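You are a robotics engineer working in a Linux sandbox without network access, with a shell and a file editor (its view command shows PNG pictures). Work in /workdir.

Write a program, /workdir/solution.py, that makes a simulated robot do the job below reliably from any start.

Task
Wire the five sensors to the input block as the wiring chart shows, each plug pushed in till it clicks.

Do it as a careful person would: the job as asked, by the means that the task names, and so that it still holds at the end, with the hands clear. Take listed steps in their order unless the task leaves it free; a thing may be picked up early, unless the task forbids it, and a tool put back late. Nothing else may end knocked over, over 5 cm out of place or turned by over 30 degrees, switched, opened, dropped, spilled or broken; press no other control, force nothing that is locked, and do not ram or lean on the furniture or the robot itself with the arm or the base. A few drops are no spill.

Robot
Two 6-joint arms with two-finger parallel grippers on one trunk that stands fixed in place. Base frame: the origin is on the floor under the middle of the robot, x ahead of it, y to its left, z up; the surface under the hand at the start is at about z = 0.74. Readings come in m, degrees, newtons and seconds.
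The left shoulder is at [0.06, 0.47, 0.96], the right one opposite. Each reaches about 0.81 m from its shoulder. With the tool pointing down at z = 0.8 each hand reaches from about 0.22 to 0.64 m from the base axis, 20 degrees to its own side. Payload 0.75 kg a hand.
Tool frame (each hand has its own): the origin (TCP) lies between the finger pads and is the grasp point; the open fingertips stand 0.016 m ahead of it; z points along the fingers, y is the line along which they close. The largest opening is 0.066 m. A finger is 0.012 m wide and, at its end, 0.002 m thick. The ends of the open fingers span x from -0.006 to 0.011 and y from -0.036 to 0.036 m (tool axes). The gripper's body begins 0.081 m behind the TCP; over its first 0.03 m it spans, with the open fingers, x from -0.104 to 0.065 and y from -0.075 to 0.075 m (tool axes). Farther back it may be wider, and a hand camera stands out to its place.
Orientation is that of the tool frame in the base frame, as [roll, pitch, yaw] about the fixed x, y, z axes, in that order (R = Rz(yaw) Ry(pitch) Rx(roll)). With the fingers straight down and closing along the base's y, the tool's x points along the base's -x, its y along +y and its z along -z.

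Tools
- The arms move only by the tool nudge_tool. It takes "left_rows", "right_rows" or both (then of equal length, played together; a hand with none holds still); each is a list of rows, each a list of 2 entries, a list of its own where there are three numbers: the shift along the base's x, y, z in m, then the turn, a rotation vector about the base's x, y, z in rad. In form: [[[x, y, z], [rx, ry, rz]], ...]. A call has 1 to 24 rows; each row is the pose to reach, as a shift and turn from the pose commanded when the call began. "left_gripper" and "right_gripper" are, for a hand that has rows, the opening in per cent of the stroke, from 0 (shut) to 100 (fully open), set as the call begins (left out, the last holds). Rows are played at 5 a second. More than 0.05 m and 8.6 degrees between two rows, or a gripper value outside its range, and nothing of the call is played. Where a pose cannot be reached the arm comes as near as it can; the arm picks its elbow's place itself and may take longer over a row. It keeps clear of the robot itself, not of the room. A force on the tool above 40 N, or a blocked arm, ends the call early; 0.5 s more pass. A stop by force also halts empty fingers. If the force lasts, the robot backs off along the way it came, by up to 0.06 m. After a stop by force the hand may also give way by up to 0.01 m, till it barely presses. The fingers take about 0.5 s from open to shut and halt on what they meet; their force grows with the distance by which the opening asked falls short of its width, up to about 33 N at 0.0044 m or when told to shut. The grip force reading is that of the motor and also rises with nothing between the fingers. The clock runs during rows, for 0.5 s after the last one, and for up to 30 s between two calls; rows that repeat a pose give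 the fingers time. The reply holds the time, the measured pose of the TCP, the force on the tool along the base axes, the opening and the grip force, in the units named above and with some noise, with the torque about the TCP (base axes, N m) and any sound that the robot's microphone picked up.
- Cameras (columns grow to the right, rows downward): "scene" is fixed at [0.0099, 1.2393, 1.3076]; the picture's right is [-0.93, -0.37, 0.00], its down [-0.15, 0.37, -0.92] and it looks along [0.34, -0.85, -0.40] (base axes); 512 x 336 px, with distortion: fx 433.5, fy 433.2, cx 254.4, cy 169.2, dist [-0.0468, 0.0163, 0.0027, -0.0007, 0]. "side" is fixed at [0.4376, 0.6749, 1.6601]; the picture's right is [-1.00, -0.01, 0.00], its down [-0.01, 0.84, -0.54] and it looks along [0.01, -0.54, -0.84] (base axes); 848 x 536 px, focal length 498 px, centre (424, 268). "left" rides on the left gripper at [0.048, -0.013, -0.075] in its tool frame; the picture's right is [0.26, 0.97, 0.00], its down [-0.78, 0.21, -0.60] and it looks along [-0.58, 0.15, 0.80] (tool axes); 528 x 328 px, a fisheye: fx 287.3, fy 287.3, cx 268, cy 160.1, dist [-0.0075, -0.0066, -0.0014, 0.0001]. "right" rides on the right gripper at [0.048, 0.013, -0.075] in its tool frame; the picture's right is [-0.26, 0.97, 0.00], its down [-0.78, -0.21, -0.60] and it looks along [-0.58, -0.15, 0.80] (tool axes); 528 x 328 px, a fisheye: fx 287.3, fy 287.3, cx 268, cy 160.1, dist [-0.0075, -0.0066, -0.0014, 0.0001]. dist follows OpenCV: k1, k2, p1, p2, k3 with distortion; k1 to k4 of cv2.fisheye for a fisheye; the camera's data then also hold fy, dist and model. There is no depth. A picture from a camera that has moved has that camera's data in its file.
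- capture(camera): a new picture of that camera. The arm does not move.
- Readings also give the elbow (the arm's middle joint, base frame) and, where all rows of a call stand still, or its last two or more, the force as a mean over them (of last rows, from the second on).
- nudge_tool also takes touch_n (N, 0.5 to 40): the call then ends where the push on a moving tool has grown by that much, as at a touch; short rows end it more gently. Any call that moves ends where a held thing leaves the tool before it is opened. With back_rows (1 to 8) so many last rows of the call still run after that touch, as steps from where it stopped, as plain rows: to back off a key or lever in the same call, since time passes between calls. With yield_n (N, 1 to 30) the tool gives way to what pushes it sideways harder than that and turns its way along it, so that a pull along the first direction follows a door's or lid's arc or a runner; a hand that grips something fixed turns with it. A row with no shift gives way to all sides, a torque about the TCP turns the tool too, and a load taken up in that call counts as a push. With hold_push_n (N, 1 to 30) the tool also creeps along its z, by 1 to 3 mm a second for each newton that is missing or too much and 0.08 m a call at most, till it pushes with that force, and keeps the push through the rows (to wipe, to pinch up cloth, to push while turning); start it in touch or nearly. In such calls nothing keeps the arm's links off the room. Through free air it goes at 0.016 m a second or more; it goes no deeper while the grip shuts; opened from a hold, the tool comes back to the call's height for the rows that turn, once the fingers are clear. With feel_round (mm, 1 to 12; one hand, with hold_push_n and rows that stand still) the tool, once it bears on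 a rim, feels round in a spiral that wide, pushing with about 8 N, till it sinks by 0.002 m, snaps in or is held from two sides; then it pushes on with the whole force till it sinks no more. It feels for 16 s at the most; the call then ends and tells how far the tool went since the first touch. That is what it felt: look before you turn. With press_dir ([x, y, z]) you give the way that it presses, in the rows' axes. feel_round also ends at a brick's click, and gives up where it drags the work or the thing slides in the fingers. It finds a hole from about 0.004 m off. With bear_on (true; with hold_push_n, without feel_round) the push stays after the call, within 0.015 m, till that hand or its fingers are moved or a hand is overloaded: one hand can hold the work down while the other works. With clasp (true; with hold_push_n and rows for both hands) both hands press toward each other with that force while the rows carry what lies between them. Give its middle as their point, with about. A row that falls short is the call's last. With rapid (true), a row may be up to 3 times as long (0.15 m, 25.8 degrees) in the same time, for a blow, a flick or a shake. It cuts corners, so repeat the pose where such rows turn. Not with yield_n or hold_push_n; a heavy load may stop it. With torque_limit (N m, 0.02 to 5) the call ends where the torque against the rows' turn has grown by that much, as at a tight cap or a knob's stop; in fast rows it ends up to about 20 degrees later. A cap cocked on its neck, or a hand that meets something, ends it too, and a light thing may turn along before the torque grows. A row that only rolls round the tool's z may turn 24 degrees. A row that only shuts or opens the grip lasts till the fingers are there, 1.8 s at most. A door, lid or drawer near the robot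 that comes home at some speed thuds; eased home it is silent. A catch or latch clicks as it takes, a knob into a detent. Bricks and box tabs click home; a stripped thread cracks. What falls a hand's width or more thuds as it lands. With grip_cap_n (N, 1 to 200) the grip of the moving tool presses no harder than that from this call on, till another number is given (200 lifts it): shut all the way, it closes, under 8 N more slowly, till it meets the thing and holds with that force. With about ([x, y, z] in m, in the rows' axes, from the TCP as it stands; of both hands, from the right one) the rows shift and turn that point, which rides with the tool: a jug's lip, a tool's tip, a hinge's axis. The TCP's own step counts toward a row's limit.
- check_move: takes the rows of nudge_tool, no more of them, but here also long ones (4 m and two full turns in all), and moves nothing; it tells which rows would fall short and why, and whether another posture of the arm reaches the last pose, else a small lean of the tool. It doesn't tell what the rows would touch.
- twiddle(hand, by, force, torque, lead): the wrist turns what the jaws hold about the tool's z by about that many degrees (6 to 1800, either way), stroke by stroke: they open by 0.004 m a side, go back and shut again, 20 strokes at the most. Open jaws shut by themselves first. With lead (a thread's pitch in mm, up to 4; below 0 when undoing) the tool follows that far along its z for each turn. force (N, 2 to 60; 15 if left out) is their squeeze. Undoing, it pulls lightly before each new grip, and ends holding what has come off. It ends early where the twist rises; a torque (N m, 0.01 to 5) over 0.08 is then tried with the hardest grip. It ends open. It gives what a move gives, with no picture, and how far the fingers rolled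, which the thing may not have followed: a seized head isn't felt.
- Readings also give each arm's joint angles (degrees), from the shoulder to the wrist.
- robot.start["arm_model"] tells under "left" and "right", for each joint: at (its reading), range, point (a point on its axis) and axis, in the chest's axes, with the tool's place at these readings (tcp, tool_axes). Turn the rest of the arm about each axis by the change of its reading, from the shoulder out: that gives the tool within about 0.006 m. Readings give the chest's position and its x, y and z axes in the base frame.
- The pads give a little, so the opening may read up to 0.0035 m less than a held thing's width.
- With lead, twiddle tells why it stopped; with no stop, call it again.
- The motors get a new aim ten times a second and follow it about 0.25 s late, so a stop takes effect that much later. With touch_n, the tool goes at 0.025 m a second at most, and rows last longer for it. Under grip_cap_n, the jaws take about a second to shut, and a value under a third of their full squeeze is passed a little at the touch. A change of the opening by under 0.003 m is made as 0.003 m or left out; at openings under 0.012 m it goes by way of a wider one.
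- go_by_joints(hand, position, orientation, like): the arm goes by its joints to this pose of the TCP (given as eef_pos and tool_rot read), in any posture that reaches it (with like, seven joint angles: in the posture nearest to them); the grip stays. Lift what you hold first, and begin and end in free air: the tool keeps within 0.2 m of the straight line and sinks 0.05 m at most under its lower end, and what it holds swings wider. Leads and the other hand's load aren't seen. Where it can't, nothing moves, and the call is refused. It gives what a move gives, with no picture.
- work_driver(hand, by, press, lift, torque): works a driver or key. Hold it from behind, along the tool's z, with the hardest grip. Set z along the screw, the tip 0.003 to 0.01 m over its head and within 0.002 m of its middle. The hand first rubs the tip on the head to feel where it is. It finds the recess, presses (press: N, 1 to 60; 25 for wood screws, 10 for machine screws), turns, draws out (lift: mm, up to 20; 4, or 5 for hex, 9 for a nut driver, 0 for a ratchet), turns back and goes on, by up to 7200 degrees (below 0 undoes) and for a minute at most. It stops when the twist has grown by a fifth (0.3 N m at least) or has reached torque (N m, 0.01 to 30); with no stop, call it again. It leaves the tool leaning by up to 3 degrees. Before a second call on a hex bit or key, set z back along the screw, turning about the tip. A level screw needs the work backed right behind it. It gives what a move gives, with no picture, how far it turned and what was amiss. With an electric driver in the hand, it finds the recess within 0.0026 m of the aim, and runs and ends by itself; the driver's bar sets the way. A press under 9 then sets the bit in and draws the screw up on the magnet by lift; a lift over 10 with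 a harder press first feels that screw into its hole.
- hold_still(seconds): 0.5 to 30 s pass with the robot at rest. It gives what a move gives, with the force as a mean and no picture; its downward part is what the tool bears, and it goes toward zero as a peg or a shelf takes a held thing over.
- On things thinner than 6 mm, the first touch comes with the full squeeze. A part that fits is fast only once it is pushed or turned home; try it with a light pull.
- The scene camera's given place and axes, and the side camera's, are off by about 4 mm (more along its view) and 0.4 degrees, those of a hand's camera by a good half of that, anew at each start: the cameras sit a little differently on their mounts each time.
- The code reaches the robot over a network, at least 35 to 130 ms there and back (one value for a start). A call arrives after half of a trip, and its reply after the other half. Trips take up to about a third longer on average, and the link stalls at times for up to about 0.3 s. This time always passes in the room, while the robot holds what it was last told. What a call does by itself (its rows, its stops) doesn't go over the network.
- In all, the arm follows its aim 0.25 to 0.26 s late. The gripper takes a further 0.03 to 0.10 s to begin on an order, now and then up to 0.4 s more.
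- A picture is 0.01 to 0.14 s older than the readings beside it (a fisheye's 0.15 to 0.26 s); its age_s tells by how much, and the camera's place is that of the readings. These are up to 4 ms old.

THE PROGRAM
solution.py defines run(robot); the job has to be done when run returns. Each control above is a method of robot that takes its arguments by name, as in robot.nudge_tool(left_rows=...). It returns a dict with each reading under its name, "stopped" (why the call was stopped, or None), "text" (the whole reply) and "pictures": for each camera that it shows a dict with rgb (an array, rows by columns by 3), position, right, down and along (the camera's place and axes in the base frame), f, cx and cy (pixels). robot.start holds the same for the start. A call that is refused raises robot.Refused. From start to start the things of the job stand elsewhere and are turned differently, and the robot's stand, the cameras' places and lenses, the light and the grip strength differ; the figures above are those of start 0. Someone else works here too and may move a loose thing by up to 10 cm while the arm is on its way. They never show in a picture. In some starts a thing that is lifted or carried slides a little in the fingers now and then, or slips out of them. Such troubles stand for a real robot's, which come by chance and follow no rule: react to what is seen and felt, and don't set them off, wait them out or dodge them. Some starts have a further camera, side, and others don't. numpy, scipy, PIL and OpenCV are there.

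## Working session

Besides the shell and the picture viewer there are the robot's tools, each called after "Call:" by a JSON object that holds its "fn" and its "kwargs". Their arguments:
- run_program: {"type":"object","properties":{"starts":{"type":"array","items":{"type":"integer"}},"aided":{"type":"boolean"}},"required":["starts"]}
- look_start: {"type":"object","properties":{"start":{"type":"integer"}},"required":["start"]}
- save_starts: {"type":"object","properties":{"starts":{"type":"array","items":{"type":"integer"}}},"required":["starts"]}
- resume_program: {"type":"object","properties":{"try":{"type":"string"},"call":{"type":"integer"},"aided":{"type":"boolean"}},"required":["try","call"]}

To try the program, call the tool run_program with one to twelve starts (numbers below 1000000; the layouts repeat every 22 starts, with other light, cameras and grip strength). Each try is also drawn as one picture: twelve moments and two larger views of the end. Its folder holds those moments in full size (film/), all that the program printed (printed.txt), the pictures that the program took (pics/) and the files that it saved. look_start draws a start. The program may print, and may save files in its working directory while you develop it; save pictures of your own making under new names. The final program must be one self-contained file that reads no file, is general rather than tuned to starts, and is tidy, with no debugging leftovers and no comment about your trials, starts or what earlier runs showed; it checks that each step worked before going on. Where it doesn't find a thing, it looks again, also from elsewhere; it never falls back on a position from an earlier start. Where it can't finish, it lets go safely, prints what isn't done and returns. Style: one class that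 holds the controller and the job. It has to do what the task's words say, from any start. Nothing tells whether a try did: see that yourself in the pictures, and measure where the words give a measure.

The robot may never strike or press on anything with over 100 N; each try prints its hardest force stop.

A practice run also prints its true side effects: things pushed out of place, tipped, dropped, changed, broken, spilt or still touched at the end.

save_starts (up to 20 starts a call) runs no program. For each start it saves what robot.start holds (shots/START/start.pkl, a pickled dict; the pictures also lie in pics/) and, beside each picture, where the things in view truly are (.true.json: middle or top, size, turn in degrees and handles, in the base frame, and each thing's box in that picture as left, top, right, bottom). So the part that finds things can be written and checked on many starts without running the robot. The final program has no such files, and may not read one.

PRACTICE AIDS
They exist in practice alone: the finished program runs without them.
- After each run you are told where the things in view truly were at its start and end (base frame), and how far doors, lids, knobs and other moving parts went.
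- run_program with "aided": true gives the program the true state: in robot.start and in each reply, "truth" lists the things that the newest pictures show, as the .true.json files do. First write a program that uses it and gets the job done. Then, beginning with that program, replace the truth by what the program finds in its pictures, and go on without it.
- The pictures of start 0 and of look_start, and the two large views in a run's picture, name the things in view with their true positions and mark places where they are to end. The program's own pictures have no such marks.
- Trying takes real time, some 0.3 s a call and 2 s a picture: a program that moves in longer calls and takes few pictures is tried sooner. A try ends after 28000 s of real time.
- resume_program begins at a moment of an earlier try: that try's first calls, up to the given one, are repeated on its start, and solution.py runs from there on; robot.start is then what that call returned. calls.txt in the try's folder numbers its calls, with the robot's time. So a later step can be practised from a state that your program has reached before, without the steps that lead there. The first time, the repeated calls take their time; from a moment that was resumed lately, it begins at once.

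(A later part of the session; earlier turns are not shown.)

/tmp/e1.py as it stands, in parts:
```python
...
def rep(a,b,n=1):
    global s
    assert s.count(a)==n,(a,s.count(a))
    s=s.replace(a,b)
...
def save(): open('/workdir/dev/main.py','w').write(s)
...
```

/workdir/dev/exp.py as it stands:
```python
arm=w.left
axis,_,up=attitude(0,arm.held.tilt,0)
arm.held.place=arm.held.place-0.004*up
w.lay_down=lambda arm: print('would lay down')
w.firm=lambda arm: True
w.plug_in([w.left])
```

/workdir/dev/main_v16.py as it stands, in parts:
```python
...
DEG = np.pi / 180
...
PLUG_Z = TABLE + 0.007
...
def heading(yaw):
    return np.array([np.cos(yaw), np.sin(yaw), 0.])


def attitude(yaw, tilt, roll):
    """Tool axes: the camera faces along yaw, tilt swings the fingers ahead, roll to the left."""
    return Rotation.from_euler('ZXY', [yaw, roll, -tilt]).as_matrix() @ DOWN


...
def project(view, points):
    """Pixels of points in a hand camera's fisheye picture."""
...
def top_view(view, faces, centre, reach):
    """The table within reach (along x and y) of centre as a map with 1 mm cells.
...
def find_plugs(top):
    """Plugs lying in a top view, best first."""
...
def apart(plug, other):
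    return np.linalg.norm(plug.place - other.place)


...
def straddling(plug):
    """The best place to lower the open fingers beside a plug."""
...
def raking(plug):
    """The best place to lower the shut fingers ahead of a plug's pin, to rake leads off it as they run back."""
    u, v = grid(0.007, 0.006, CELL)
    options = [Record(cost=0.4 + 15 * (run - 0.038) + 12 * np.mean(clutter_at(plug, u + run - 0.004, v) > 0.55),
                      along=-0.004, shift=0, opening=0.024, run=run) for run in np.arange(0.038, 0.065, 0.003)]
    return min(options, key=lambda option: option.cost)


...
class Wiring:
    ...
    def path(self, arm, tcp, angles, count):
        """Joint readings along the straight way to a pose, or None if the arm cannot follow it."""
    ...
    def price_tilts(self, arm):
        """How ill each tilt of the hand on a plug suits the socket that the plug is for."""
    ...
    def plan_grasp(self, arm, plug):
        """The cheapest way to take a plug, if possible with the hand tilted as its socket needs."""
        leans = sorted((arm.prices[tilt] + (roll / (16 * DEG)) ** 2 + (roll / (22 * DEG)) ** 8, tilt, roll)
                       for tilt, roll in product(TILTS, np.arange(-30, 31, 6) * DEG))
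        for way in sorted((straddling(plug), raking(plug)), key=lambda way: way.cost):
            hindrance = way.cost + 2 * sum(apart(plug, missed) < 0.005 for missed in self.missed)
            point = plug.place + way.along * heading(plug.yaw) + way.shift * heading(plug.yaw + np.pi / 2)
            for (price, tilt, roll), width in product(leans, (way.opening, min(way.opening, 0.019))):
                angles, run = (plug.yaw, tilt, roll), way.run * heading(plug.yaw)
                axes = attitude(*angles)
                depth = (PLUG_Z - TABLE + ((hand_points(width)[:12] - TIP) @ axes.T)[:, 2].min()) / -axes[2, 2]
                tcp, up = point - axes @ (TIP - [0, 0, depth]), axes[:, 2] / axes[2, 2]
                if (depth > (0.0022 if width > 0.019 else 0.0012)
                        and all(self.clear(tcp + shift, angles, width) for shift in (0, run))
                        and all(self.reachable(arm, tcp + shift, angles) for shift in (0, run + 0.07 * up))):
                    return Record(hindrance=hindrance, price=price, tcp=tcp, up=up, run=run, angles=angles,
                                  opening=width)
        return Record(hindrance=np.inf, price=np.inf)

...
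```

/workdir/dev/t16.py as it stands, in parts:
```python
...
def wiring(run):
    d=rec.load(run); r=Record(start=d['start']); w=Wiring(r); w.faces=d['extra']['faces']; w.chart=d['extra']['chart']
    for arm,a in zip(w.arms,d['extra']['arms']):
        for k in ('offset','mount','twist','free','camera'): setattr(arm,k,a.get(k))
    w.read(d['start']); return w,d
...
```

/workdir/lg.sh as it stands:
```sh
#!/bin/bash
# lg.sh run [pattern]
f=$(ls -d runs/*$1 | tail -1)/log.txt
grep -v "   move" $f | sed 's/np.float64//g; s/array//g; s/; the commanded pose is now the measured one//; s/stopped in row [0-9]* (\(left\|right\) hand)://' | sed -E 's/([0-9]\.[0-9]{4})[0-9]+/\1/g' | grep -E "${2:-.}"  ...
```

```bash
cd /workdir && cat dev/t46.py; cat dev/t16.py; cat dev/resume.py; cat dev/resume.json; ls runs 2>/dev/null | tail; ls | head -50; cat /tmp/e.py
```

```text
import sys; sys.path.insert(0,'dev')
from t16 import *
run=sys.argv[1]
w,d=wiring(run); arm=w.right
print(w.faces, w.chart, np.degrees(arm.offset).round(1))
model=arm.model; span=np.linalg.norm(model.points[[1,4]]-model.points[2],axis=1).sum()
place=np.array([float(sys.argv[2]),float(sys.argv[3]),PLUG_Z]); yaw=float(sys.argv[4])*DEG
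for tilt in (-28,-10,0,10,17,24,30,36):
    line=''
    for roll in (-42,-36,-30,-24,-18,-12,-6,0,6,12,18,24,30,36,42):
        width=0.019
        angles=(yaw,tilt*DEG,roll*DEG); axes=attitude(*angles)
        point=place-0.004*heading(yaw)
        depth = (PLUG_Z - TABLE + ((hand_points(width)[:12] - TIP) @ axes.T)[:, 2].min()) / -axes[2, 2]
        tcp, up = point - axes @ (TIP - [0, 0, depth]), axes[:, 2] / axes[2, 2]
        line+=f" {roll:3d}:{depth*1e3:4.1f}{'c' if w.clear(tcp,angles,width) else ('m' if w.clear(tcp,angles,width,0) else '-')}{'r' if w.reachable(arm,tcp,angles) else '-'}{'R' if w.reachable(arm,tcp+0.07*up,angles) else '-'}"
    print(f'{tilt:3d}',line)
import sys,pickle; sys.path.insert(0,'dev'); sys.path.insert(0,'.')
import main; from main import *; import rec
def wiring(run):
    d=rec.load(run); r=Record(start=d['start']); w=Wiring(r); w.faces=d['extra']['faces']; w.chart=d['extra']['chart']
    for arm,a in zip(w.arms,d['extra']['arms']):
        for k in ('offset','mount','twist','free','camera'): setattr(arm,k,a.get(k))
    w.read(d['start']); return w,d
if __name__=='__main__':
  w,d=wiring(sys.argv[1]); arm=w.right; arm.slot=int(sys.argv[2]); print(w.faces,w.chart,np.degrees(arm.offset).round(1))
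  model=arm.model; span=np.linalg.norm(model.points[[1,4]]-model.points[2],axis=1).sum(); print(span, model.points.round(3), model.tcp, np.degrees(model.low), np.degrees(model.high))
  for tilt in range(10,65,5):
    line=''
    for roll in range(10,70,5):
        held=Record(place=TIP-[0,0,0.006]+0.004*attitude(0,tilt*DEG,0)[0],tilt=tilt*DEG)
        _,tcp,an=w.carry_goal(arm,held,w.mouth(arm,arm.slot)-[SEATED,0,0],w.face(arm)[2],roll*DEG)
        t=tcp+[0.008,0,0]; wrist=t+attitude(*an)@model.axes.T@(model.points[4]-model.tcp)
        way=w.path(Record(model=model,q=model.q,offset=0,tcp=model.tcp,axes=model.axes),t,an,5)
        line+=f" {'c' if w.clear(tcp,an,0.024,0.002) else '-'}{(span-np.linalg.norm(wrist-model.points[1]))*1e3:4.0f}/{way[-1][4]/DEG if way else 0:3.0f}"
    print(tilt,line)
import sys; sys.path.insert(0,'/workdir/dev')
import main, rec, traceback, numpy as np, pickle, cv2, importlib, json
def run(robot):
    cfg=json.load(open('/workdir/dev/resume.json'))
    old=importlib.import_module(cfg['old']); old.print=lambda *a:None
    d=pickle.load(open('/workdir/runs/'+cfg['run']+'/rec.pkl','rb')); N=int([c for c in cfg['calls']][int(open('/workdir/dev/count').read())]); n0=int(open('/workdir/dev/count').read()); open('/workdir/dev/count','w').write(str(n0+1))
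    class Done(BaseException): pass
    class H:
        start=d['start']; Refused=robot.Refused; i=0
        def __getattr__(s,name):
            def call(**kw):
                s.i+=1
                if s.i>N: return getattr(robot,name)(**kw)
                n,k,r=d['log'][s.i-1]; assert n==name,(s.i,n,name)
                r=dict(r); r['pictures']={c:dict(p,rgb=cv2.imdecode(p['rgb'],1)) for c,p in r['pictures'].items()}
                return r
            return call
    h=H(); w=old.Wiring(h); meth=cfg['method']; orig=getattr(w,meth)
    main.print=lambda *a:print(f'[{h.i}]',*a) if not str(a[0]).startswith(tuple(cfg.get('mute',['@']))) else None
    def hook(*a,**k):
        if h.i<N: return orig(*a,**k)
        assert h.i==N,h.i
        delattr(w,meth); w.__class__=main.Wiring; w.read(w.reply)
        exec(open('/workdir/dev/exp.py').read(),dict(vars(main),w=w,a=a,robot=robot,print=main.print))
        raise Done()
    setattr(w,meth,hook)
    try: w.work()
    except Done: pass
{"old":"main_v15","run":"049_start406","calls":[293,386,293,386],"method":"plug_in","mute":["@"]}
062_start712
062_start713
062_start714
062_start715
062_start716
062_start725
063_start725
063_start747
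063_start769
063_start791
__pycache__
build.sh
chk.py
dev
lg.sh
mont.py
pics
rg.sh
runs
shots
show.py
solution.py
start0
sum.sh
v
s=open('/workdir/dev/main.py').read()
def rep(a,b,n=1):
    global s
    assert s.count(a)==n,(a,s.count(a))
    s=s.replace(a,b)
def cut(a,b,new):
    global s
    i=s.index(a); j=s.index(b,i); s=s[:i]+new+s[j:]
def save(): open('/workdir/dev/main.py','w').write(s)
```

```bash
cd /workdir && cmp solution.py dev/final_v2.py && cmp dev/main.py dev/main_v16.py && cat dev/rec.py && cat dev/wrap_cut.py && for s in 725 747 769 791; do ls runs/063_start$s; tail -n 12 runs/063_start$s/log.txt | cut -c1-260; done
```

```text
"""Record / replay wrappers for development."""
import pickle, numpy as np, cv2, glob, traceback, time
def slim(r):
    r=dict(r); r['pictures']={c:dict(p,rgb=cv2.imencode('.png',p['rgb'])[1]) for c,p in (r.get('pictures') or {}).items()}; return r
class Rec:
    def __init__(s,robot): s.robot=robot; s.start=robot.start; s.Refused=robot.Refused; s.log=[]
    def __getattr__(s,name):
        def call(**kw):
            try: r=getattr(s.robot,name)(**kw)
            except s.Refused as e:
                s.log.append((name,kw,str(e))); print('REFUSED',name,e); raise
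            s.log.append((name,kw,slim(r))); return r
        return call
    def save(s,extra=None): pickle.dump(dict(start=slim(s.start),log=s.log,extra=extra),open('rec.pkl','wb'))
class End(BaseException): pass
class Replay:
    class Refused(Exception): pass
    def __init__(s,run,stop=None):
        s.run=run; d=pickle.load(open(run+'/rec.pkl','rb')); s.start=d['start']; s.log=d['log']; s.extra=d['extra']; s.i=0; s.stop=stop or len(s.log)
    def __getattr__(s,name):
        def call(**kw):
            while s.i<s.stop and s.log[s.i][0]!=name:
                if name!='capture': return s.last
                s.i+=1
            if s.i>=s.stop: raise End()
            n,k,r=s.log[s.i]; s.i+=1
            if isinstance(r,str): raise s.Refused(r)
            r=dict(r); r['pictures']={c:dict(p,rgb=cv2.imdecode(p['rgb'],1)) for c,p in r['pictures'].items()}
            if name!='capture': s.last=r
            return r
        return call

def load(run):
    "recorded run -> dict with views (Records with rgb, free)"
    from types import SimpleNamespace as R
    if not run.startswith('runs'): run=sorted(glob.glob('runs/'+(run if '_' in run else '*_start'+run)))[-1]
    d=pickle.load(open(run+'/rec.pkl','rb')); d['run']=run; d['arms']={a['name']:R(**a) for a in d['extra']['arms']}; d['views']=[]
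    for i,n,v in d['extra']['views']:
        r=d['log'][i-1][2]
        d['views'].append(R(call=i,arm=n,truth=r.get('truth'),rgb=cv2.imdecode(r['pictures'][n]['rgb'],1).astype(np.float32),free=d['arms'][n].free,**v))
    return d
import sys; sys.path.insert(0,'/workdir/dev')
import main, rec, traceback, numpy as np
def run(robot):
    r=rec.Rec(robot); w=main.Wiring(r); views=[]; log=open('log.txt','w')
    def say(*a):
        print(f'[{len(r.log)}]',*a,file=log,flush=True)
        if str(a[0]).startswith(('Not','Stopped','TROUBLE','LAY','MISSED','NO CLICK','stray')): print(f'[{len(r.log)}]',*a)
    main.print=say
    look=w.look
    def look2(arm,*a,**k):
        v=look(arm,*a,**k); views.append((len(r.log),arm.name,v)); return v
    w.look=look2
    move=w.move
    def move2(*g,**k):
        n=len(r.log); ok=move(*g,**k)
        main.print('   move',len(r.log)-n,ok,[(a.name,p.round(3).tolist(),np.degrees(o).round().tolist(),((a.tcp-p)*1e3).round(1).tolist()) for a,p,o in g],w.reply['stopped'] or '',w.reply.get('heard','')); return ok
    w.move=move2
    class Cut(BaseException): pass
    def cut(): w.survey(*w.arms); raise Cut()
    w.take_first_end=cut
    try: w.work()
    except Cut:
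        for a in w.arms:
            for p in a.plugs:
                if w.face(a)[0]-p.place[0]<0.06:
                    g=w.plan_grasp(a,p); print(a.name,w.face(a).round(4),p.place.round(4),round(p.yaw/main.DEG),round(p.score,2),round(g.hindrance,2),round(g.price,2),g.price<99 and np.degrees(g.angles).round())
    except Exception: traceback.print_exc(file=sys.stdout)
    finally:
        r.save(dict(faces=w.faces,chart=w.chart,arms=[{k:v for k,v in vars(a).items() if k not in('studied','plugs','others','table')} for a in w.arms],views=[(i,n,{k:x for k,x in vars(v).items() if k not in('rgb','free')}) for i,n,v in views]))
calls.txt
film
film.png
log.txt
pics
printed.txt
rec.pkl
solution.py
[37]    move 1 True [('left', [0.436, 0.203, 1.08], [10.0, 18.0, 0.0], [-2.2, -0.9, -3.6])]  
[39]    move 1 True [('left', [0.436, 0.203, 1.08], [-10.0, 18.0, 0.0], [2.7, 0.1, -0.3])]  
[41]    move 1 True [('left', [0.436, 0.203, 1.08], [-30.0, 18.0, 0.0], [0.1, 1.0, -0.6])]  
[42] [0.96 0.95 0.95 0.96 0.95] [0.26 0.52 0.3  0.22 0.27] [0 1 2 3 4]
[43]    move 1 True [('left', [0.38, 0.473, 0.98], [0.0, 0.0, 0.0], [-2.0, 2.0, 5.5])]  
[43] ===== AIR 1
[44]    move 1 True [('left', [0.493, 0.47, 1.017], [90.0, -22.0, 0.0], [0.6, -0.3, -3.9])]  
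[46]    move 1 True [('right', [0.488, -0.125, 1.017], [-90.0, -22.0, 0.0], [1.9, 3.0, -6.0])]  
[48]    move 1 True [('left', [0.536, 0.5, 1.018], [90.0, -22.0, -12.0], [-1.3, -0.5, -2.1])]  
[50]    move 1 True [('right', [0.531, -0.155, 1.018], [-90.0, -22.0, 12.0], [0.9, -1.1, -0.6])]  
[51] survey left [(0.49, 0.558, 91, np.float64(0.93)), (0.524, 0.524, 94, np.float64(0.93)), (0.404, 0.449, 93, np.float64(0.93)), (0.585, 0.428, 90, np.float64(0.92)), (0.483, 0.486, 90, np.float64(0.82))]
[51] survey right [(0.435, -0.211, -88, np.float64(0.93)), (0.542, -0.229, -91, np.float64(0.92)), (0.489, -0.173, -88, np.float64(0.92)), (0.519, -0.134, -90, np.float64(0.92)), (0.597, -0.084, -81, np.float64(0.78))]
calls.txt
film
film.png
log.txt
pics
printed.txt
rec.pkl
solution.py
[37]    move 1 True [('left', [0.436, 0.202, 1.08], [10.0, 18.0, 0.0], [1.5, -1.6, -4.7])]  
[39]    move 1 True [('left', [0.436, 0.202, 1.08], [-10.0, 18.0, 0.0], [0.7, -0.5, 1.3])]  
[41]    move 1 True [('left', [0.436, 0.202, 1.08], [-30.0, 18.0, 0.0], [1.5, 0.8, -0.2])]  
[42] [0.94 0.95 0.95 0.93 0.93] [0.25 0.54 0.34 0.25 0.26] [0 1 2 3 4]
[43]    move 1 True [('left', [0.38, 0.472, 0.98], [0.0, 0.0, 0.0], [-4.5, -0.4, 6.7])]  
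[43] ===== AIR 1
[44]    move 1 True [('left', [0.493, 0.47, 1.017], [90.0, -22.0, 0.0], [1.8, 1.4, -4.0])]  
[46]    move 1 True [('right', [0.488, -0.125, 1.017], [-90.0, -22.0, 0.0], [0.5, 1.3, -6.5])]  
[48]    move 1 True [('left', [0.536, 0.5, 1.018], [90.0, -22.0, -12.0], [0.9, 0.9, -1.5])]  
[50]    move 1 True [('right', [0.531, -0.155, 1.018], [-90.0, -22.0, 12.0], [1.5, 1.1, -1.6])]  
[51] survey left [(0.491, 0.557, 91, np.float64(0.94)), (0.524, 0.523, 93, np.float64(0.94)), (0.403, 0.449, 93, np.float64(0.93)), (0.584, 0.427, 90, np.float64(0.92)), (0.483, 0.485, 90, np.float64(0.8))]
[51] survey right [(0.541, -0.228, -92, np.float64(0.94)), (0.434, -0.21, -87, np.float64(0.94)), (0.488, -0.172, -88, np.float64(0.94)), (0.519, -0.133, -90, np.float64(0.93)), (0.597, -0.085, -81, np.float64(0.8))]
calls.txt
film
film.png
log.txt
pics
printed.txt
rec.pkl
solution.py
[29]    move 1 True [('left', [0.436, 0.203, 1.08], [10.0, 18.0, 0.0], [2.6, -1.4, -4.6])]  
[31]    move 1 True [('left', [0.436, 0.203, 1.08], [-10.0, 18.0, 0.0], [-0.3, -1.5, 0.1])]  
[33]    move 1 True [('left', [0.436, 0.203, 1.08], [-30.0, 18.0, 0.0], [0.3, 0.6, 0.1])]  
[34] [0.94 0.93 0.96 0.91 0.92] [0.25 0.4  0.35 0.21 0.22] [0 1 2 3 4]
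[35]    move 1 True [('left', [0.38, 0.473, 0.98], [0.0, 0.0, 0.0], [-3.1, 2.3, 5.7])]  
[35] ===== AIR 1
[36]    move 1 True [('left', [0.493, 0.47, 1.017], [90.0, -22.0, 0.0], [1.1, -1.4, -4.1])]  
[38]    move 1 True [('right', [0.488, -0.125, 1.017], [-90.0, -22.0, 0.0], [-0.0, 2.4, -7.0])]  
[40]    move 1 True [('left', [0.536, 0.5, 1.018], [90.0, -22.0, -12.0], [-1.4, 0.7, -1.4])]  
[42]    move 1 True [('right', [0.531, -0.155, 1.018], [-90.0, -22.0, 12.0], [1.5, 0.1, -1.8])]  
[43] survey left [(0.49, 0.557, 91, np.float64(0.93)), (0.403, 0.448, 93, np.float64(0.92)), (0.524, 0.523, 93, np.float64(0.92)), (0.584, 0.426, 89, np.float64(0.89)), (0.483, 0.485, 90, np.float64(0.84))]
[43] survey right [(0.489, -0.173, -88, np.float64(0.93)), (0.542, -0.228, -91, np.float64(0.93)), (0.435, -0.211, -87, np.float64(0.93)), (0.52, -0.134, -90, np.float64(0.91)), (0.6, -0.085, -78, np.float64(0.84))]
calls.txt
film
film.png
log.txt
pics
printed.txt
rec.pkl
solution.py
[37]    move 1 True [('left', [0.436, 0.203, 1.08], [10.0, 18.0, 0.0], [0.6, -1.1, -4.0])]  
[39]    move 1 True [('left', [0.436, 0.203, 1.08], [-10.0, 18.0, 0.0], [1.7, 0.3, -0.9])]  
[41]    move 1 True [('left', [0.436, 0.203, 1.08], [-30.0, 18.0, 0.0], [0.5, 0.2, 0.8])]  
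[42] [0.97 0.95 0.97 0.94 0.95] [0.26 0.51 0.35 0.21 0.24] [0 1 2 3 4]
[43]    move 1 True [('left', [0.38, 0.473, 0.98], [0.0, 0.0, 0.0], [-1.9, 0.5, 5.4])]  
[43] ===== AIR 1
[44]    move 1 True [('left', [0.493, 0.47, 1.017], [90.0, -22.0, 0.0], [-0.7, -0.1, -3.8])]  
[46]    move 1 True [('right', [0.488, -0.125, 1.017], [-90.0, -22.0, 0.0], [1.8, 2.7, -7.0])]  
[48]    move 1 True [('left', [0.537, 0.5, 1.018], [90.0, -22.0, -12.0], [-0.1, -0.2, -0.7])]  
[50]    move 1 True [('right', [0.531, -0.155, 1.018], [-90.0, -22.0, 12.0], [-0.0, -0.2, 1.0])]  
[51] survey left [(0.491, 0.557, 92, np.float64(0.94)), (0.524, 0.523, 93, np.float64(0.93)), (0.403, 0.448, 93, np.float64(0.93)), (0.585, 0.426, 89, np.float64(0.9)), (0.483, 0.486, 91, np.float64(0.83))]
[51] survey right [(0.489, -0.173, -88, np.float64(0.94)), (0.435, -0.21, -87, np.float64(0.94)), (0.542, -0.229, -92, np.float64(0.93)), (0.52, -0.134, -90, np.float64(0.92)), (0.6, -0.086, -79, np.float64(0.82))]
```

```bash
cd /workdir && for s in 725 747 769 791; do cat runs/063_start$s/printed.txt; done; python3 dev/t46.py 063_start769 0.600 -0.085 -79; ./lg.sh 062_start725 "survey|plan|pick|partner|MISSED|LAY|=====" 220 | head -70; cat runs/062_start725/printed.txt
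```

```text
left [ 0.6159  0.3918 -0.0079] [0.5847 0.4275 0.747 ] 90 0.92 0.0 1.47 [ 90.  10. -18.]
right [ 0.6106 -0.0461  0.0164] [ 0.5969 -0.0842  0.747 ] -81 0.78 0.39 7.26 [-81.   0.  24.]
left [ 0.6157  0.3915 -0.0066] [0.5842 0.4269 0.747 ] 90 0.92 0.0 1.47 [ 90.  10. -18.]
right [ 0.6106 -0.0465  0.0168] [ 0.5967 -0.0846  0.747 ] -81 0.8 0.31 7.26 [-81.   0.  24.]
left [ 0.6156  0.3917 -0.0108] [0.584  0.4264 0.747 ] 89 0.89 0.0 1.47 [ 89.  10. -18.]
right [ 0.6106 -0.0463  0.0191] [ 0.5996 -0.0848  0.747 ] -78 0.84 inf inf False
left [ 0.616   0.3915 -0.0057] [0.5849 0.4259 0.747 ] 89 0.9 0.0 1.47 [ 89.  10. -18.]
right [ 0.6106 -0.0462  0.0186] [ 0.5996 -0.0855  0.747 ] -79 0.82 inf inf False
{'rail': array([ 0.61561529,  0.39166131, -0.01076998]), 'block': array([ 0.61059324, -0.04625532,  0.01913609])} [0.82102134 0.12101865 0.15870966] [-0.   0.  -0.2  2.3 -0.2  1.6]
-28  -42:-3.8--- -36:-2.4--- -30:-1.1--- -24: 0.1--- -18: 1.3--- -12: 2.6---  -6: 3.8---   0: 5.2---   6: 3.8---  12: 2.6--R  18: 1.3-rR  24: 0.1-rR  30:-1.1-rR  36:-2.4mrR  42:-3.8crR
-10  -42:-1.9--- -36:-0.6--- -30: 0.5--- -24: 1.7--- -18: 2.8--- -12: 3.9---  -6: 5.0---   0: 6.2---   6: 5.0---  12: 3.9--R  18: 2.8-rR  24: 1.7-rR  30: 0.5mrR  36:-0.6crR  42:-1.9crR
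  0  -42:-0.9--- -36: 0.3--- -30: 1.4--- -24: 2.5--- -18: 3.6--- -12: 4.7---  -6: 5.8---   0: 7.0---   6: 5.8---  12: 4.7---  18: 3.6--R  24: 2.5-rR  30: 1.4mrR  36: 0.3crR  42:-0.9crR
 10  -42:-1.9--- -36:-0.6--- -30: 0.5--- -24: 1.7--- -18: 2.8--- -12: 3.9---  -6: 5.0---   0: 6.2---   6: 5.0---  12: 3.9---  18: 2.8---  24: 1.7m-R  30: 0.5crR  36:-0.6crR  42:-1.9crR
 17  -42:-2.6--- -36:-1.3--- -30:-0.1--- -24: 1.1--- -18: 2.2--- -12: 3.3---  -6: 4.5---   0: 5.7---   6: 4.5---  12: 3.3---  18: 2.2m--  24: 1.1m--  30:-0.1c-R  36:-1.3c-R  42:-2.6crR
 24  -42:-3.3--- -36:-2.0--- -30:-0.7--- -24: 0.5--- -18: 1.7--- -12: 2.8---  -6: 4.1---   0: 5.3---   6: 4.1---  12: 2.8---  18: 1.7m--  24: 0.5c--  30:-0.7c--  36:-2.0c-R  42:-3.3c-R
 30  -42:-4.1--- -36:-2.7--- -30:-1.3--- -24:-0.1--- -18: 1.2--- -12: 2.4---  -6: 3.7---   0: 5.1---   6: 3.7---  12: 2.4---  18: 1.2m--  24:-0.1c--  30:-1.3c--  36:-2.7c--  42:-4.1c--
 36  -42:-4.9--- -36:-3.4--- -30:-2.0--- -24:-0.6--- -18: 0.7--- -12: 2.0---  -6: 3.4---   0: 4.9---   6: 3.4---  12: 2.0---  18: 0.7---  24:-0.6c--  30:-2.0c--  36:-3.4c--  42:-4.9c--
The right hand lays its plug down to take it anew.
The left hand lays its plug down to take it anew.
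Not wired: DISC.grep: runs/062_start725/log.txt: No such file or directory
```

```bash
cd /workdir && grep -n "# dev" dev/main.py | cut -c1-220; for r in $(ls -d runs/*start351 runs/*start505 runs/*start527 runs/*start483 runs/*start461 runs/*start439 runs/*start417 runs/*start395 runs/*start373); do echo $r $(ls $r | tr '\n' ' '); done
```

```text
316:    print(first.round(2), (first - second).round(2), rows)  # dev
724:        print(arm.name, len(marks), self.face(arm).round(4), np.degrees(arm.offset).round(2))  # dev
730:        print('calibrated', arm.name, len(slots), [slots.count(end) for end in ends], slots and self.adjust(arm))  # dev
751:        print(arm.name, arm.mount.round(4), score, face)  # dev
903:        for arm in arms:  # dev
904:            print('survey', arm.name, [(*p.place[:2].round(3).tolist(), round(p.yaw / DEG), round(p.score, 2)) for p in arm.plugs])  # dev
918:                print('  close', arm.name, round(plug.score, 2), [(seen.place[:2].round(4), round(seen.yaw / DEG), round(seen.score, 2)) for seen in finds])  # dev
929:            print('SNAG', other.name, (goal[1] - other.tcp).round(3))  # dev
936:        print('tug', [(round(a, 4), round(np.linalg.norm(b.place - self.held_place(other)), 3)) for a, b in moved])  # dev
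994:        view.tag, view.held, view.gap = 'held', arm.held, arm.gap  # dev
1003:        print('  place', (arm.axes.T @ (plug.place - arm.tcp) * 1e3).round(1), 'ends', (np.r_[rear, front] * 1e3).round(1))  # dev
1013:        print('firm', arm.name, (slide * 1e3).round(1), arm.gap, (ends * 1e3).round(1), 'TIPPED' * bool(tipped))  # dev
1027:                if _: print('  deeper', _, rise, ((arm.tcp - plan.tcp - shift) * 1e3).round(1), round(arm.force[2] - free), arm.gap)  # dev
1046:        print('pick', arm.name, seen and (seen.place.round(4), round(seen.yaw / DEG), round(seen.score, 2)), plan and (round(plan.hindrance, 2), round(plan.price, 2), plan.price < 99 and (np.degrees(plan.angles).rou
1052:            height = self.finger_height(arm)  # dev
1054:            print('  lowest', round(height, 4), 'gap', arm.gap, np.round(self.reply[arm.name + '_ft_force']))  # dev
1056:            print('MISSED', arm.name, arm.gap)  # dev
1107:            print('stray', arm.name, arm.stray.round(3), plug and plug.place.round(3))  # dev
1142:        print('LIFT', arm.name)  # dev
1184:            print('  before', round(span, 4), round(step, 3), len(free), self.left.force.round(), self.right.force.round())  # dev
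1186:            print('stretch', round(np.linalg.norm(between()), 4), round(span + step - np.linalg.norm(between()), 4), self.left.force.round(), self.right.force.round(), (self.reply['stopped'] or '')[:70])  # dev
1217:        print('LAY DOWN', arm.name, place.round(3))  # dev
1280:                self.note(arm, round(step, 4))  # dev
1283:            print('RESTEER', arm.name)  # dev
1299:            self.note(arm, 'shut', arm.gap)  # dev
1308:            self.note(arm, force, thrust.round(), (drag - arm.force).round())  # dev
1327:        print('retry' if anew else 'try', arm.name, (miss * 1e3).round(1), (entry * 1e3).round(1), result, round(self.socket_offset(arm)[2], 4), force)  # dev
1330:    def note(self, arm, step, *more):  # dev
1331:        print('push', arm.name, arm.slot, step, (self.reply['stopped'] or '')[30:60], self.reply.get('heard') or '', (self.socket_offset(arm) * 1e3).round(1), np.degrees(self.angles(arm) - self.socket_goal(arm, 0)[2
1332:  # dev
1338:        print('stands', arm.name, (shifts * 1e3).round(1), sharpness.round(2))  # dev
1348:            print('NO CLICK', arm.name, result)  # dev
1349:            if result == 'rim': self.stands_in_socket(arm)  # dev
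1376:            print('ring', arm.name, (arm.socket_shift * 1e3).round(1), round(arm.held.tilt / DEG), round(arm.held.roll / DEG))  # dev
1387:        print('recheck', arm.name, [[round(float(lead_contrast(view, self.face(arm), u)), 2) for u in SLOTS[arm.device]] for view in views])  # dev
1425:                print('TROUBLE', error)  # dev
1428:                import traceback; traceback.print_exc()  # dev
1429:                print('TROUBLE', error)  # dev
1451:                print('=====', list(SENSORS)[sensor], inputs[sensor] + 1)  # dev
1465:            import traceback; traceback.print_exc()  # dev
runs/045_start351 calls.txt film film.png log.txt pics printed.txt rec.pkl solution.py
runs/046_start351 calls.txt film film.png log.txt pics printed.txt rec.pkl solution.py
runs/046_start373 calls.txt film film.png log.txt pics printed.txt rec.pkl solution.py
runs/046_start395 calls.txt film film.png log.txt pics printed.txt rec.pkl solution.py
runs/046_start417 calls.txt film film.png log.txt pics printed.txt rec.pkl solution.py
runs/047_start395 calls.txt film film.png pics printed.txt solution.py
runs/048_start351 calls.txt film film.png log.txt pics printed.txt rec.pkl solution.py
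runs/048_start395 calls.txt film film.png log.txt pics printed.txt rec.pkl solution.py
runs/048_start417 calls.txt film film.png log.txt pics printed.txt rec.pkl solution.py
runs/048_start439 calls.txt film film.png log.txt pics printed.txt rec.pkl solution.py
runs/048_start461 calls.txt film film.png log.txt pics printed.txt rec.pkl solution.py
runs/048_start483 calls.txt film film.png log.txt pics printed.txt rec.pkl solution.py
runs/049_start351 calls.txt film film.png log.txt pics printed.txt rec.pkl solution.py
runs/049_start505 calls.txt film film.png log.txt pics printed.txt rec.pkl solution.py
runs/049_start527 calls.txt film film.png log.txt pics printed.txt rec.pkl solution.py
```

```bash
cd /workdir && cat /tmp/e.py - > /tmp/e1.py <<'EOF'
rep('''        """The cheapest way to take a plug, if possible with the hand tilted as its socket needs."""
''','''        """The cheapest way to take a plug, if possible with the hand tilted as its socket needs.

        Where a device leaves too little room, the hand aims a little nearer, so that a finger wedges the plug off it.
        """
''')
rep('''        for way in sorted((straddling(plug), raking(plug)), key=lambda way: way.cost):
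            hindrance = way.cost + 2 * sum(apart(plug, missed) < 0.005 for missed in self.missed)
            point = plug.place + way.along * heading(plug.yaw) + way.shift * heading(plug.yaw + np.pi / 2)
''','''        ways = sorted((straddling(plug), raking(plug)), key=lambda way: way.cost)
        for nearer, way in product((0, 0.0015, 0.003, 0.0045), ways):
            hindrance = way.cost + 200 * nearer + 2 * sum(apart(plug, missed) < 0.005 for missed in self.missed)
            point = plug.place + attitude(plug.yaw, 0, 0) @ [-way.along, way.shift, 0] - [nearer, 0, 0]
''')
rep('''                                  opening=width)
''','''                                  nearer=nearer,  # dev
                                  opening=width)
''')
save()
EOF
python3 /tmp/e1.py
cat > dev/t47.py <<'EOF'
import sys,time; sys.path.insert(0,'dev')
from t16 import *
import main_v16
for run in sys.argv[1:]:
    w,d=wiring(run); arm=w.right; arm.slot=0; w.price_tilts(arm)
    n=0
    for v in d['views']:
        if v.arm!='right' or v.call<38 or v.axes[2,2]>-0.7: continue
        c=np.array([0.598,-0.085,PLUG_Z]); px=project(v,c)
        if not(20<px[0]<500 and 10<px[1]<300) or np.linalg.norm(v.place-c)<0.15: continue
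        ps=[p for p in find_plugs(top_view(v,w.faces,c,(0.07,0.07))) if np.linalg.norm(p.place-c)<0.008]
        for p in ps:
            t=time.time(); a=main_v16.Wiring.plan_grasp(w,arm,p); t1=time.time(); b=w.plan_grasp(arm,p); t2=time.time()
            f=lambda g:(round(float(g.hindrance),2),g.price<99 and (np.degrees(g.angles).round().tolist(),round(float(g.opening),4),getattr(g,'nearer',0),round(np.linalg.norm(g.run),3)))
            s=straddling(p)
            print(run,v.call,p.place[:2].round(4),round(p.yaw/DEG),round(p.score,2),'way',s.along,round(s.shift,4),round(s.opening,4),f(a),f(b),round(t1-t,2),round(t2-t1,2)); n+=1
        if n>=5: break
EOF
python3 dev/t47.py 063_start725 063_start747 063_start769 063_start791 049_start351 049_start505 049_start527 048_start351 048_start395 048_start417 048_start439 048_start461 048_start483
```

```text
063_start725 47 [ 0.5967 -0.0843] -80 0.74 way -0.004 0.0 0.024 (0.59, ([-80.0, 0.0, 24.0], 0.019, 0, np.float64(0.0))) (0.59, ([-80.0, 0.0, 24.0], 0.019, 0, np.float64(0.0))) 0.09 0.08
063_start725 51 [ 0.5996 -0.0846] -78 0.79 way -0.004 0.0 0.024 (inf, False) (0.64, ([-78.0, 0.0, 30.0], 0.019, 0.0015, np.float64(0.0))) 0.07 0.12
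063_start747 47 [ 0.5965 -0.0845] -82 0.77 way -0.004 0.0 0.024 (0.46, ([-82.0, 0.0, 24.0], 0.019, 0, np.float64(0.0))) (0.46, ([-82.0, 0.0, 24.0], 0.019, 0, np.float64(0.0))) 0.09 0.09
063_start747 51 [ 0.5998 -0.0845] -78 0.81 way -0.004 0.0 0.024 (inf, False) (0.55, ([-78.0, 0.0, 30.0], 0.019, 0.0015, np.float64(0.0))) 0.08 0.14
063_start769 39 [ 0.5967 -0.085 ] -83 0.78 way -0.004 0.0 0.024 (0.4, ([-83.0, 0.0, 24.0], 0.019, 0, np.float64(0.0))) (0.4, ([-83.0, 0.0, 24.0], 0.019, 0, np.float64(0.0))) 0.1 0.1
063_start769 43 [ 0.5996 -0.085 ] -79 0.84 way -0.004 0.0 0.024 (inf, False) (0.39, ([-79.0, 0.0, 24.0], 0.019, 0.0015, np.float64(0.0))) 0.09 0.13
063_start791 47 [ 0.5962 -0.0857] -84 0.76 way -0.004 0.0 0.024 (0.4, ([-84.0, 0.0, 30.0], 0.019, 0, np.float64(0.038))) (0.4, ([-84.0, 0.0, 30.0], 0.019, 0, np.float64(0.038))) 0.05 0.05
063_start791 51 [ 0.5996 -0.0852] -78 0.84 way -0.004 0.0 0.024 (inf, False) (0.4, ([-78.0, 0.0, 30.0], 0.019, 0.0015, np.float64(0.0))) 0.09 0.14
049_start351 43 [ 0.6016 -0.0856] -80 0.89 way -0.004 0.0 0.024 (inf, False) (0.3, ([-80.0, 0.0, 30.0], 0.019, 0.0015, np.float64(0.0))) 0.07 0.11
049_start505 39 [ 0.5959 -0.0848] -84 0.76 way -0.004 0.0 0.024 (0.4, ([-84.0, 0.0, 30.0], 0.019, 0, np.float64(0.038))) (0.4, ([-84.0, 0.0, 30.0], 0.019, 0, np.float64(0.038))) 0.05 0.05
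049_start505 43 [ 0.599 -0.085] -79 0.89 way -0.004 0.0 0.024 (0.0, ([-79.0, 0.0, 30.0], 0.019, 0, np.float64(0.0))) (0.0, ([-79.0, 0.0, 30.0], 0.019, 0, np.float64(0.0))) 0.04 0.04
049_start505 45 [ 0.5995 -0.0854] -77 0.8 way -0.004 -0.0017 0.0205 (3.83, ([-77.0, 0.0, 30.0], 0.019, 0, np.float64(0.0))) (3.83, ([-77.0, 0.0, 30.0], 0.019, 0, np.float64(0.0))) 0.08 0.08
049_start505 47 [ 0.5984 -0.086 ] -79 0.91 way -0.004 0.0 0.024 (0.0, ([-79.0, 0.0, 30.0], 0.019, 0, np.float64(0.0))) (0.0, ([-79.0, 0.0, 30.0], 0.019, 0, np.float64(0.0))) 0.05 0.04
049_start527 47 [ 0.5966 -0.0858] -84 0.76 way -0.004 0.0 0.024 (0.52, ([-84.0, 0.0, 24.0], 0.019, 0, np.float64(0.0))) (0.52, ([-84.0, 0.0, 24.0], 0.019, 0, np.float64(0.0))) 0.08 0.08
049_start527 51 [ 0.5994 -0.0856] -79 0.89 way -0.004 0.0 0.024 (0.0, ([-79.0, 0.0, 30.0], 0.019, 0, np.float64(0.0))) (0.0, ([-79.0, 0.0, 30.0], 0.019, 0, np.float64(0.0))) 0.05 0.05
049_start527 53 [ 0.5998 -0.0864] -77 0.83 way -0.01 0.0 0.024 (0.38, ([-77.0, 0.0, 30.0], 0.019, 0, np.float64(0.0))) (0.38, ([-77.0, 0.0, 30.0], 0.019, 0, np.float64(0.0))) 0.05 0.05
048_start351 43 [ 0.6038 -0.0846] -82 0.79 way -0.004 0.0 0.024 (inf, False) (0.63, ([-82.0, 0.0, 30.0], 0.019, 0.0015, np.float64(0.0))) 0.08 0.12
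048_start351 45 [ 0.6027 -0.0849] -82 0.81 way -0.004 0.0 0.024 (inf, False) (0.56, ([-82.0, 0.0, 30.0], 0.019, 0.0015, np.float64(0.0))) 0.08 0.12
048_start351 57 [ 0.6034 -0.0858] -79 0.91 way -0.004 0.0 0.024 (inf, False) (0.3, ([-79.0, 0.0, 30.0], 0.019, 0.0015, np.float64(0.0))) 0.08 0.12
048_start395 51 [ 0.6003 -0.0839] -79 0.82 way -0.004 0.0 0.024 (inf, False) (0.52, ([-79.0, 0.0, 30.0], 0.019, 0.0015, np.float64(0.0))) 0.07 0.11
048_start395 53 [ 0.5999 -0.085 ] -80 0.84 way -0.001 0.0 0.024 (inf, False) (0.52, ([-80.0, 0.0, 30.0], 0.019, 0.0015, np.float64(0.0))) 0.09 0.14
048_start417 47 [ 0.596  -0.0848] -86 0.75 way -0.004 0.0 0.024 (0.4, ([-86.0, 0.0, 24.0], 0.019, 0, np.float64(0.038))) (0.4, ([-86.0, 0.0, 24.0], 0.019, 0, np.float64(0.038))) 0.04 0.04
048_start417 51 [ 0.5992 -0.0841] -80 0.89 way -0.004 0.0 0.024 (0.0, ([-80.0, 0.0, 30.0], 0.019, 0, np.float64(0.0))) (0.0, ([-80.0, 0.0, 30.0], 0.019, 0, np.float64(0.0))) 0.04 0.04
048_start417 53 [ 0.5996 -0.0852] -79 0.89 way -0.004 0.0 0.024 (inf, False) (0.3, ([-79.0, 0.0, 30.0], 0.019, 0.0015, np.float64(0.0))) 0.07 0.12
048_start417 61 [ 0.5995 -0.085 ] -79 0.89 way -0.004 0.0 0.024 (inf, False) (0.3, ([-79.0, 0.0, 30.0], 0.019, 0.0015, np.float64(0.0))) 0.07 0.11
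048_start417 63 [ 0.598  -0.0846] -79 0.91 way -0.004 0.0 0.024 (0.0, ([-79.0, 0.0, 24.0], 0.019, 0, np.float64(0.0))) (0.0, ([-79.0, 0.0, 24.0], 0.019, 0, np.float64(0.0))) 0.04 0.04
048_start439 68 [ 0.5962 -0.0859] -83 0.77 way -0.004 0.0 0.024 (0.45, ([-83.0, 0.0, 24.0], 0.019, 0, np.float64(0.0))) (0.45, ([-83.0, 0.0, 24.0], 0.019, 0, np.float64(0.0))) 0.08 0.08
048_start439 72 [ 0.599 -0.086] -79 0.89 way -0.004 0.0 0.024 (0.0, ([-79.0, 0.0, 30.0], 0.019, 0, np.float64(0.0))) (0.0, ([-79.0, 0.0, 30.0], 0.019, 0, np.float64(0.0))) 0.05 0.05
048_start439 74 [ 0.5985 -0.0857] -80 0.89 way -0.004 0.0 0.024 (0.0, ([-80.0, 0.0, 30.0], 0.019, 0, np.float64(0.0))) (0.0, ([-80.0, 0.0, 30.0], 0.019, 0, np.float64(0.0))) 0.05 0.05
048_start461 39 [ 0.5966 -0.0838] -83 0.74 way -0.004 0.0 0.024 (0.62, ([-83.0, 0.0, 24.0], 0.019, 0, np.float64(0.0))) (0.62, ([-83.0, 0.0, 24.0], 0.019, 0, np.float64(0.0))) 0.08 0.08
048_start461 43 [ 0.6    -0.0849] -78 0.81 way -0.001 0.0 0.024 (inf, False) (0.65, ([-78.0, 0.0, 30.0], 0.019, 0.0015, np.float64(0.0))) 0.07 0.12
048_start461 45 [ 0.6001 -0.0857] -78 0.81 way 0.002 0.0 0.024 (inf, False) (0.78, ([-78.0, 0.0, 30.0], 0.019, 0.0015, np.float64(0.0))) 0.08 0.16
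048_start483 43 [ 0.5998 -0.0851] -78 0.86 way -0.004 0.0 0.024 (inf, False) (0.3, ([-78.0, 0.0, 30.0], 0.019, 0.0015, np.float64(0.0))) 0.08 0.13
048_start483 45 [ 0.5993 -0.0856] -78 0.85 way 0.002 0.0 0.024 (inf, False) (0.59, ([-78.0, 0.0, 30.0], 0.019, 0.0015, np.float64(0.0))) 0.08 0.13
```

```bash
cd /workdir && cat /tmp/e.py - > /tmp/e1.py <<'EOF'
rep('''if near is plug and self.plan_grasp(other, far).price == np.inf]''','''if near is plug and self.plan_grasp(other, far).hindrance > 4]''')
rep('''        print('pick', arm.name, seen and''','''        print('pick', arm.name, 'nearer', getattr(plan, 'nearer', None), seen and''')
save()
EOF
python3 /tmp/e1.py; diff dev/main_v16.py dev/main.py | cut -c1-200; cp dev/main.py dev/main_v17.py; cp dev/wrap.py solution.py
```

```text
969c969,972
<         """The cheapest way to take a plug, if possible with the hand tilted as its socket needs."""
---
>         """The cheapest way to take a plug, if possible with the hand tilted as its socket needs.
> 
>         Where a device leaves too little room, the hand aims a little nearer, so that a finger wedges the plug off it.
>         """
972,974c975,978
<         for way in sorted((straddling(plug), raking(plug)), key=lambda way: way.cost):
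<             hindrance = way.cost + 2 * sum(apart(plug, missed) < 0.005 for missed in self.missed)
<             point = plug.place + way.along * heading(plug.yaw) + way.shift * heading(plug.yaw + np.pi / 2)
---
>         ways = sorted((straddling(plug), raking(plug)), key=lambda way: way.cost)
>         for nearer, way in product((0, 0.0015, 0.003, 0.0045), ways):
>             hindrance = way.cost + 200 * nearer + 2 * sum(apart(plug, missed) < 0.005 for missed in self.missed)
>             point = plug.place + attitude(plug.yaw, 0, 0) @ [-way.along, way.shift, 0] - [nearer, 0, 0]
983a988
>                                   nearer=nearer,  # dev
1046c1051
<         print('pick', arm.name, seen and (seen.place.round(4), round(seen.yaw / DEG), round(seen.score, 2)), plan and (round(plan.hindrance, 2), round(plan.price, 2), plan.price < 99 and (np.degrees
---
>         print('pick', arm.name, 'nearer', getattr(plan, 'nearer', None), seen and (seen.place.round(4), round(seen.yaw / DEG), round(seen.score, 2)), plan and (round(plan.hindrance, 2), round(plan.p
1084c1089
<                    if near is plug and self.plan_grasp(other, far).price == np.inf]
---
>                    if near is plug and self.plan_grasp(other, far).hindrance > 4]
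```

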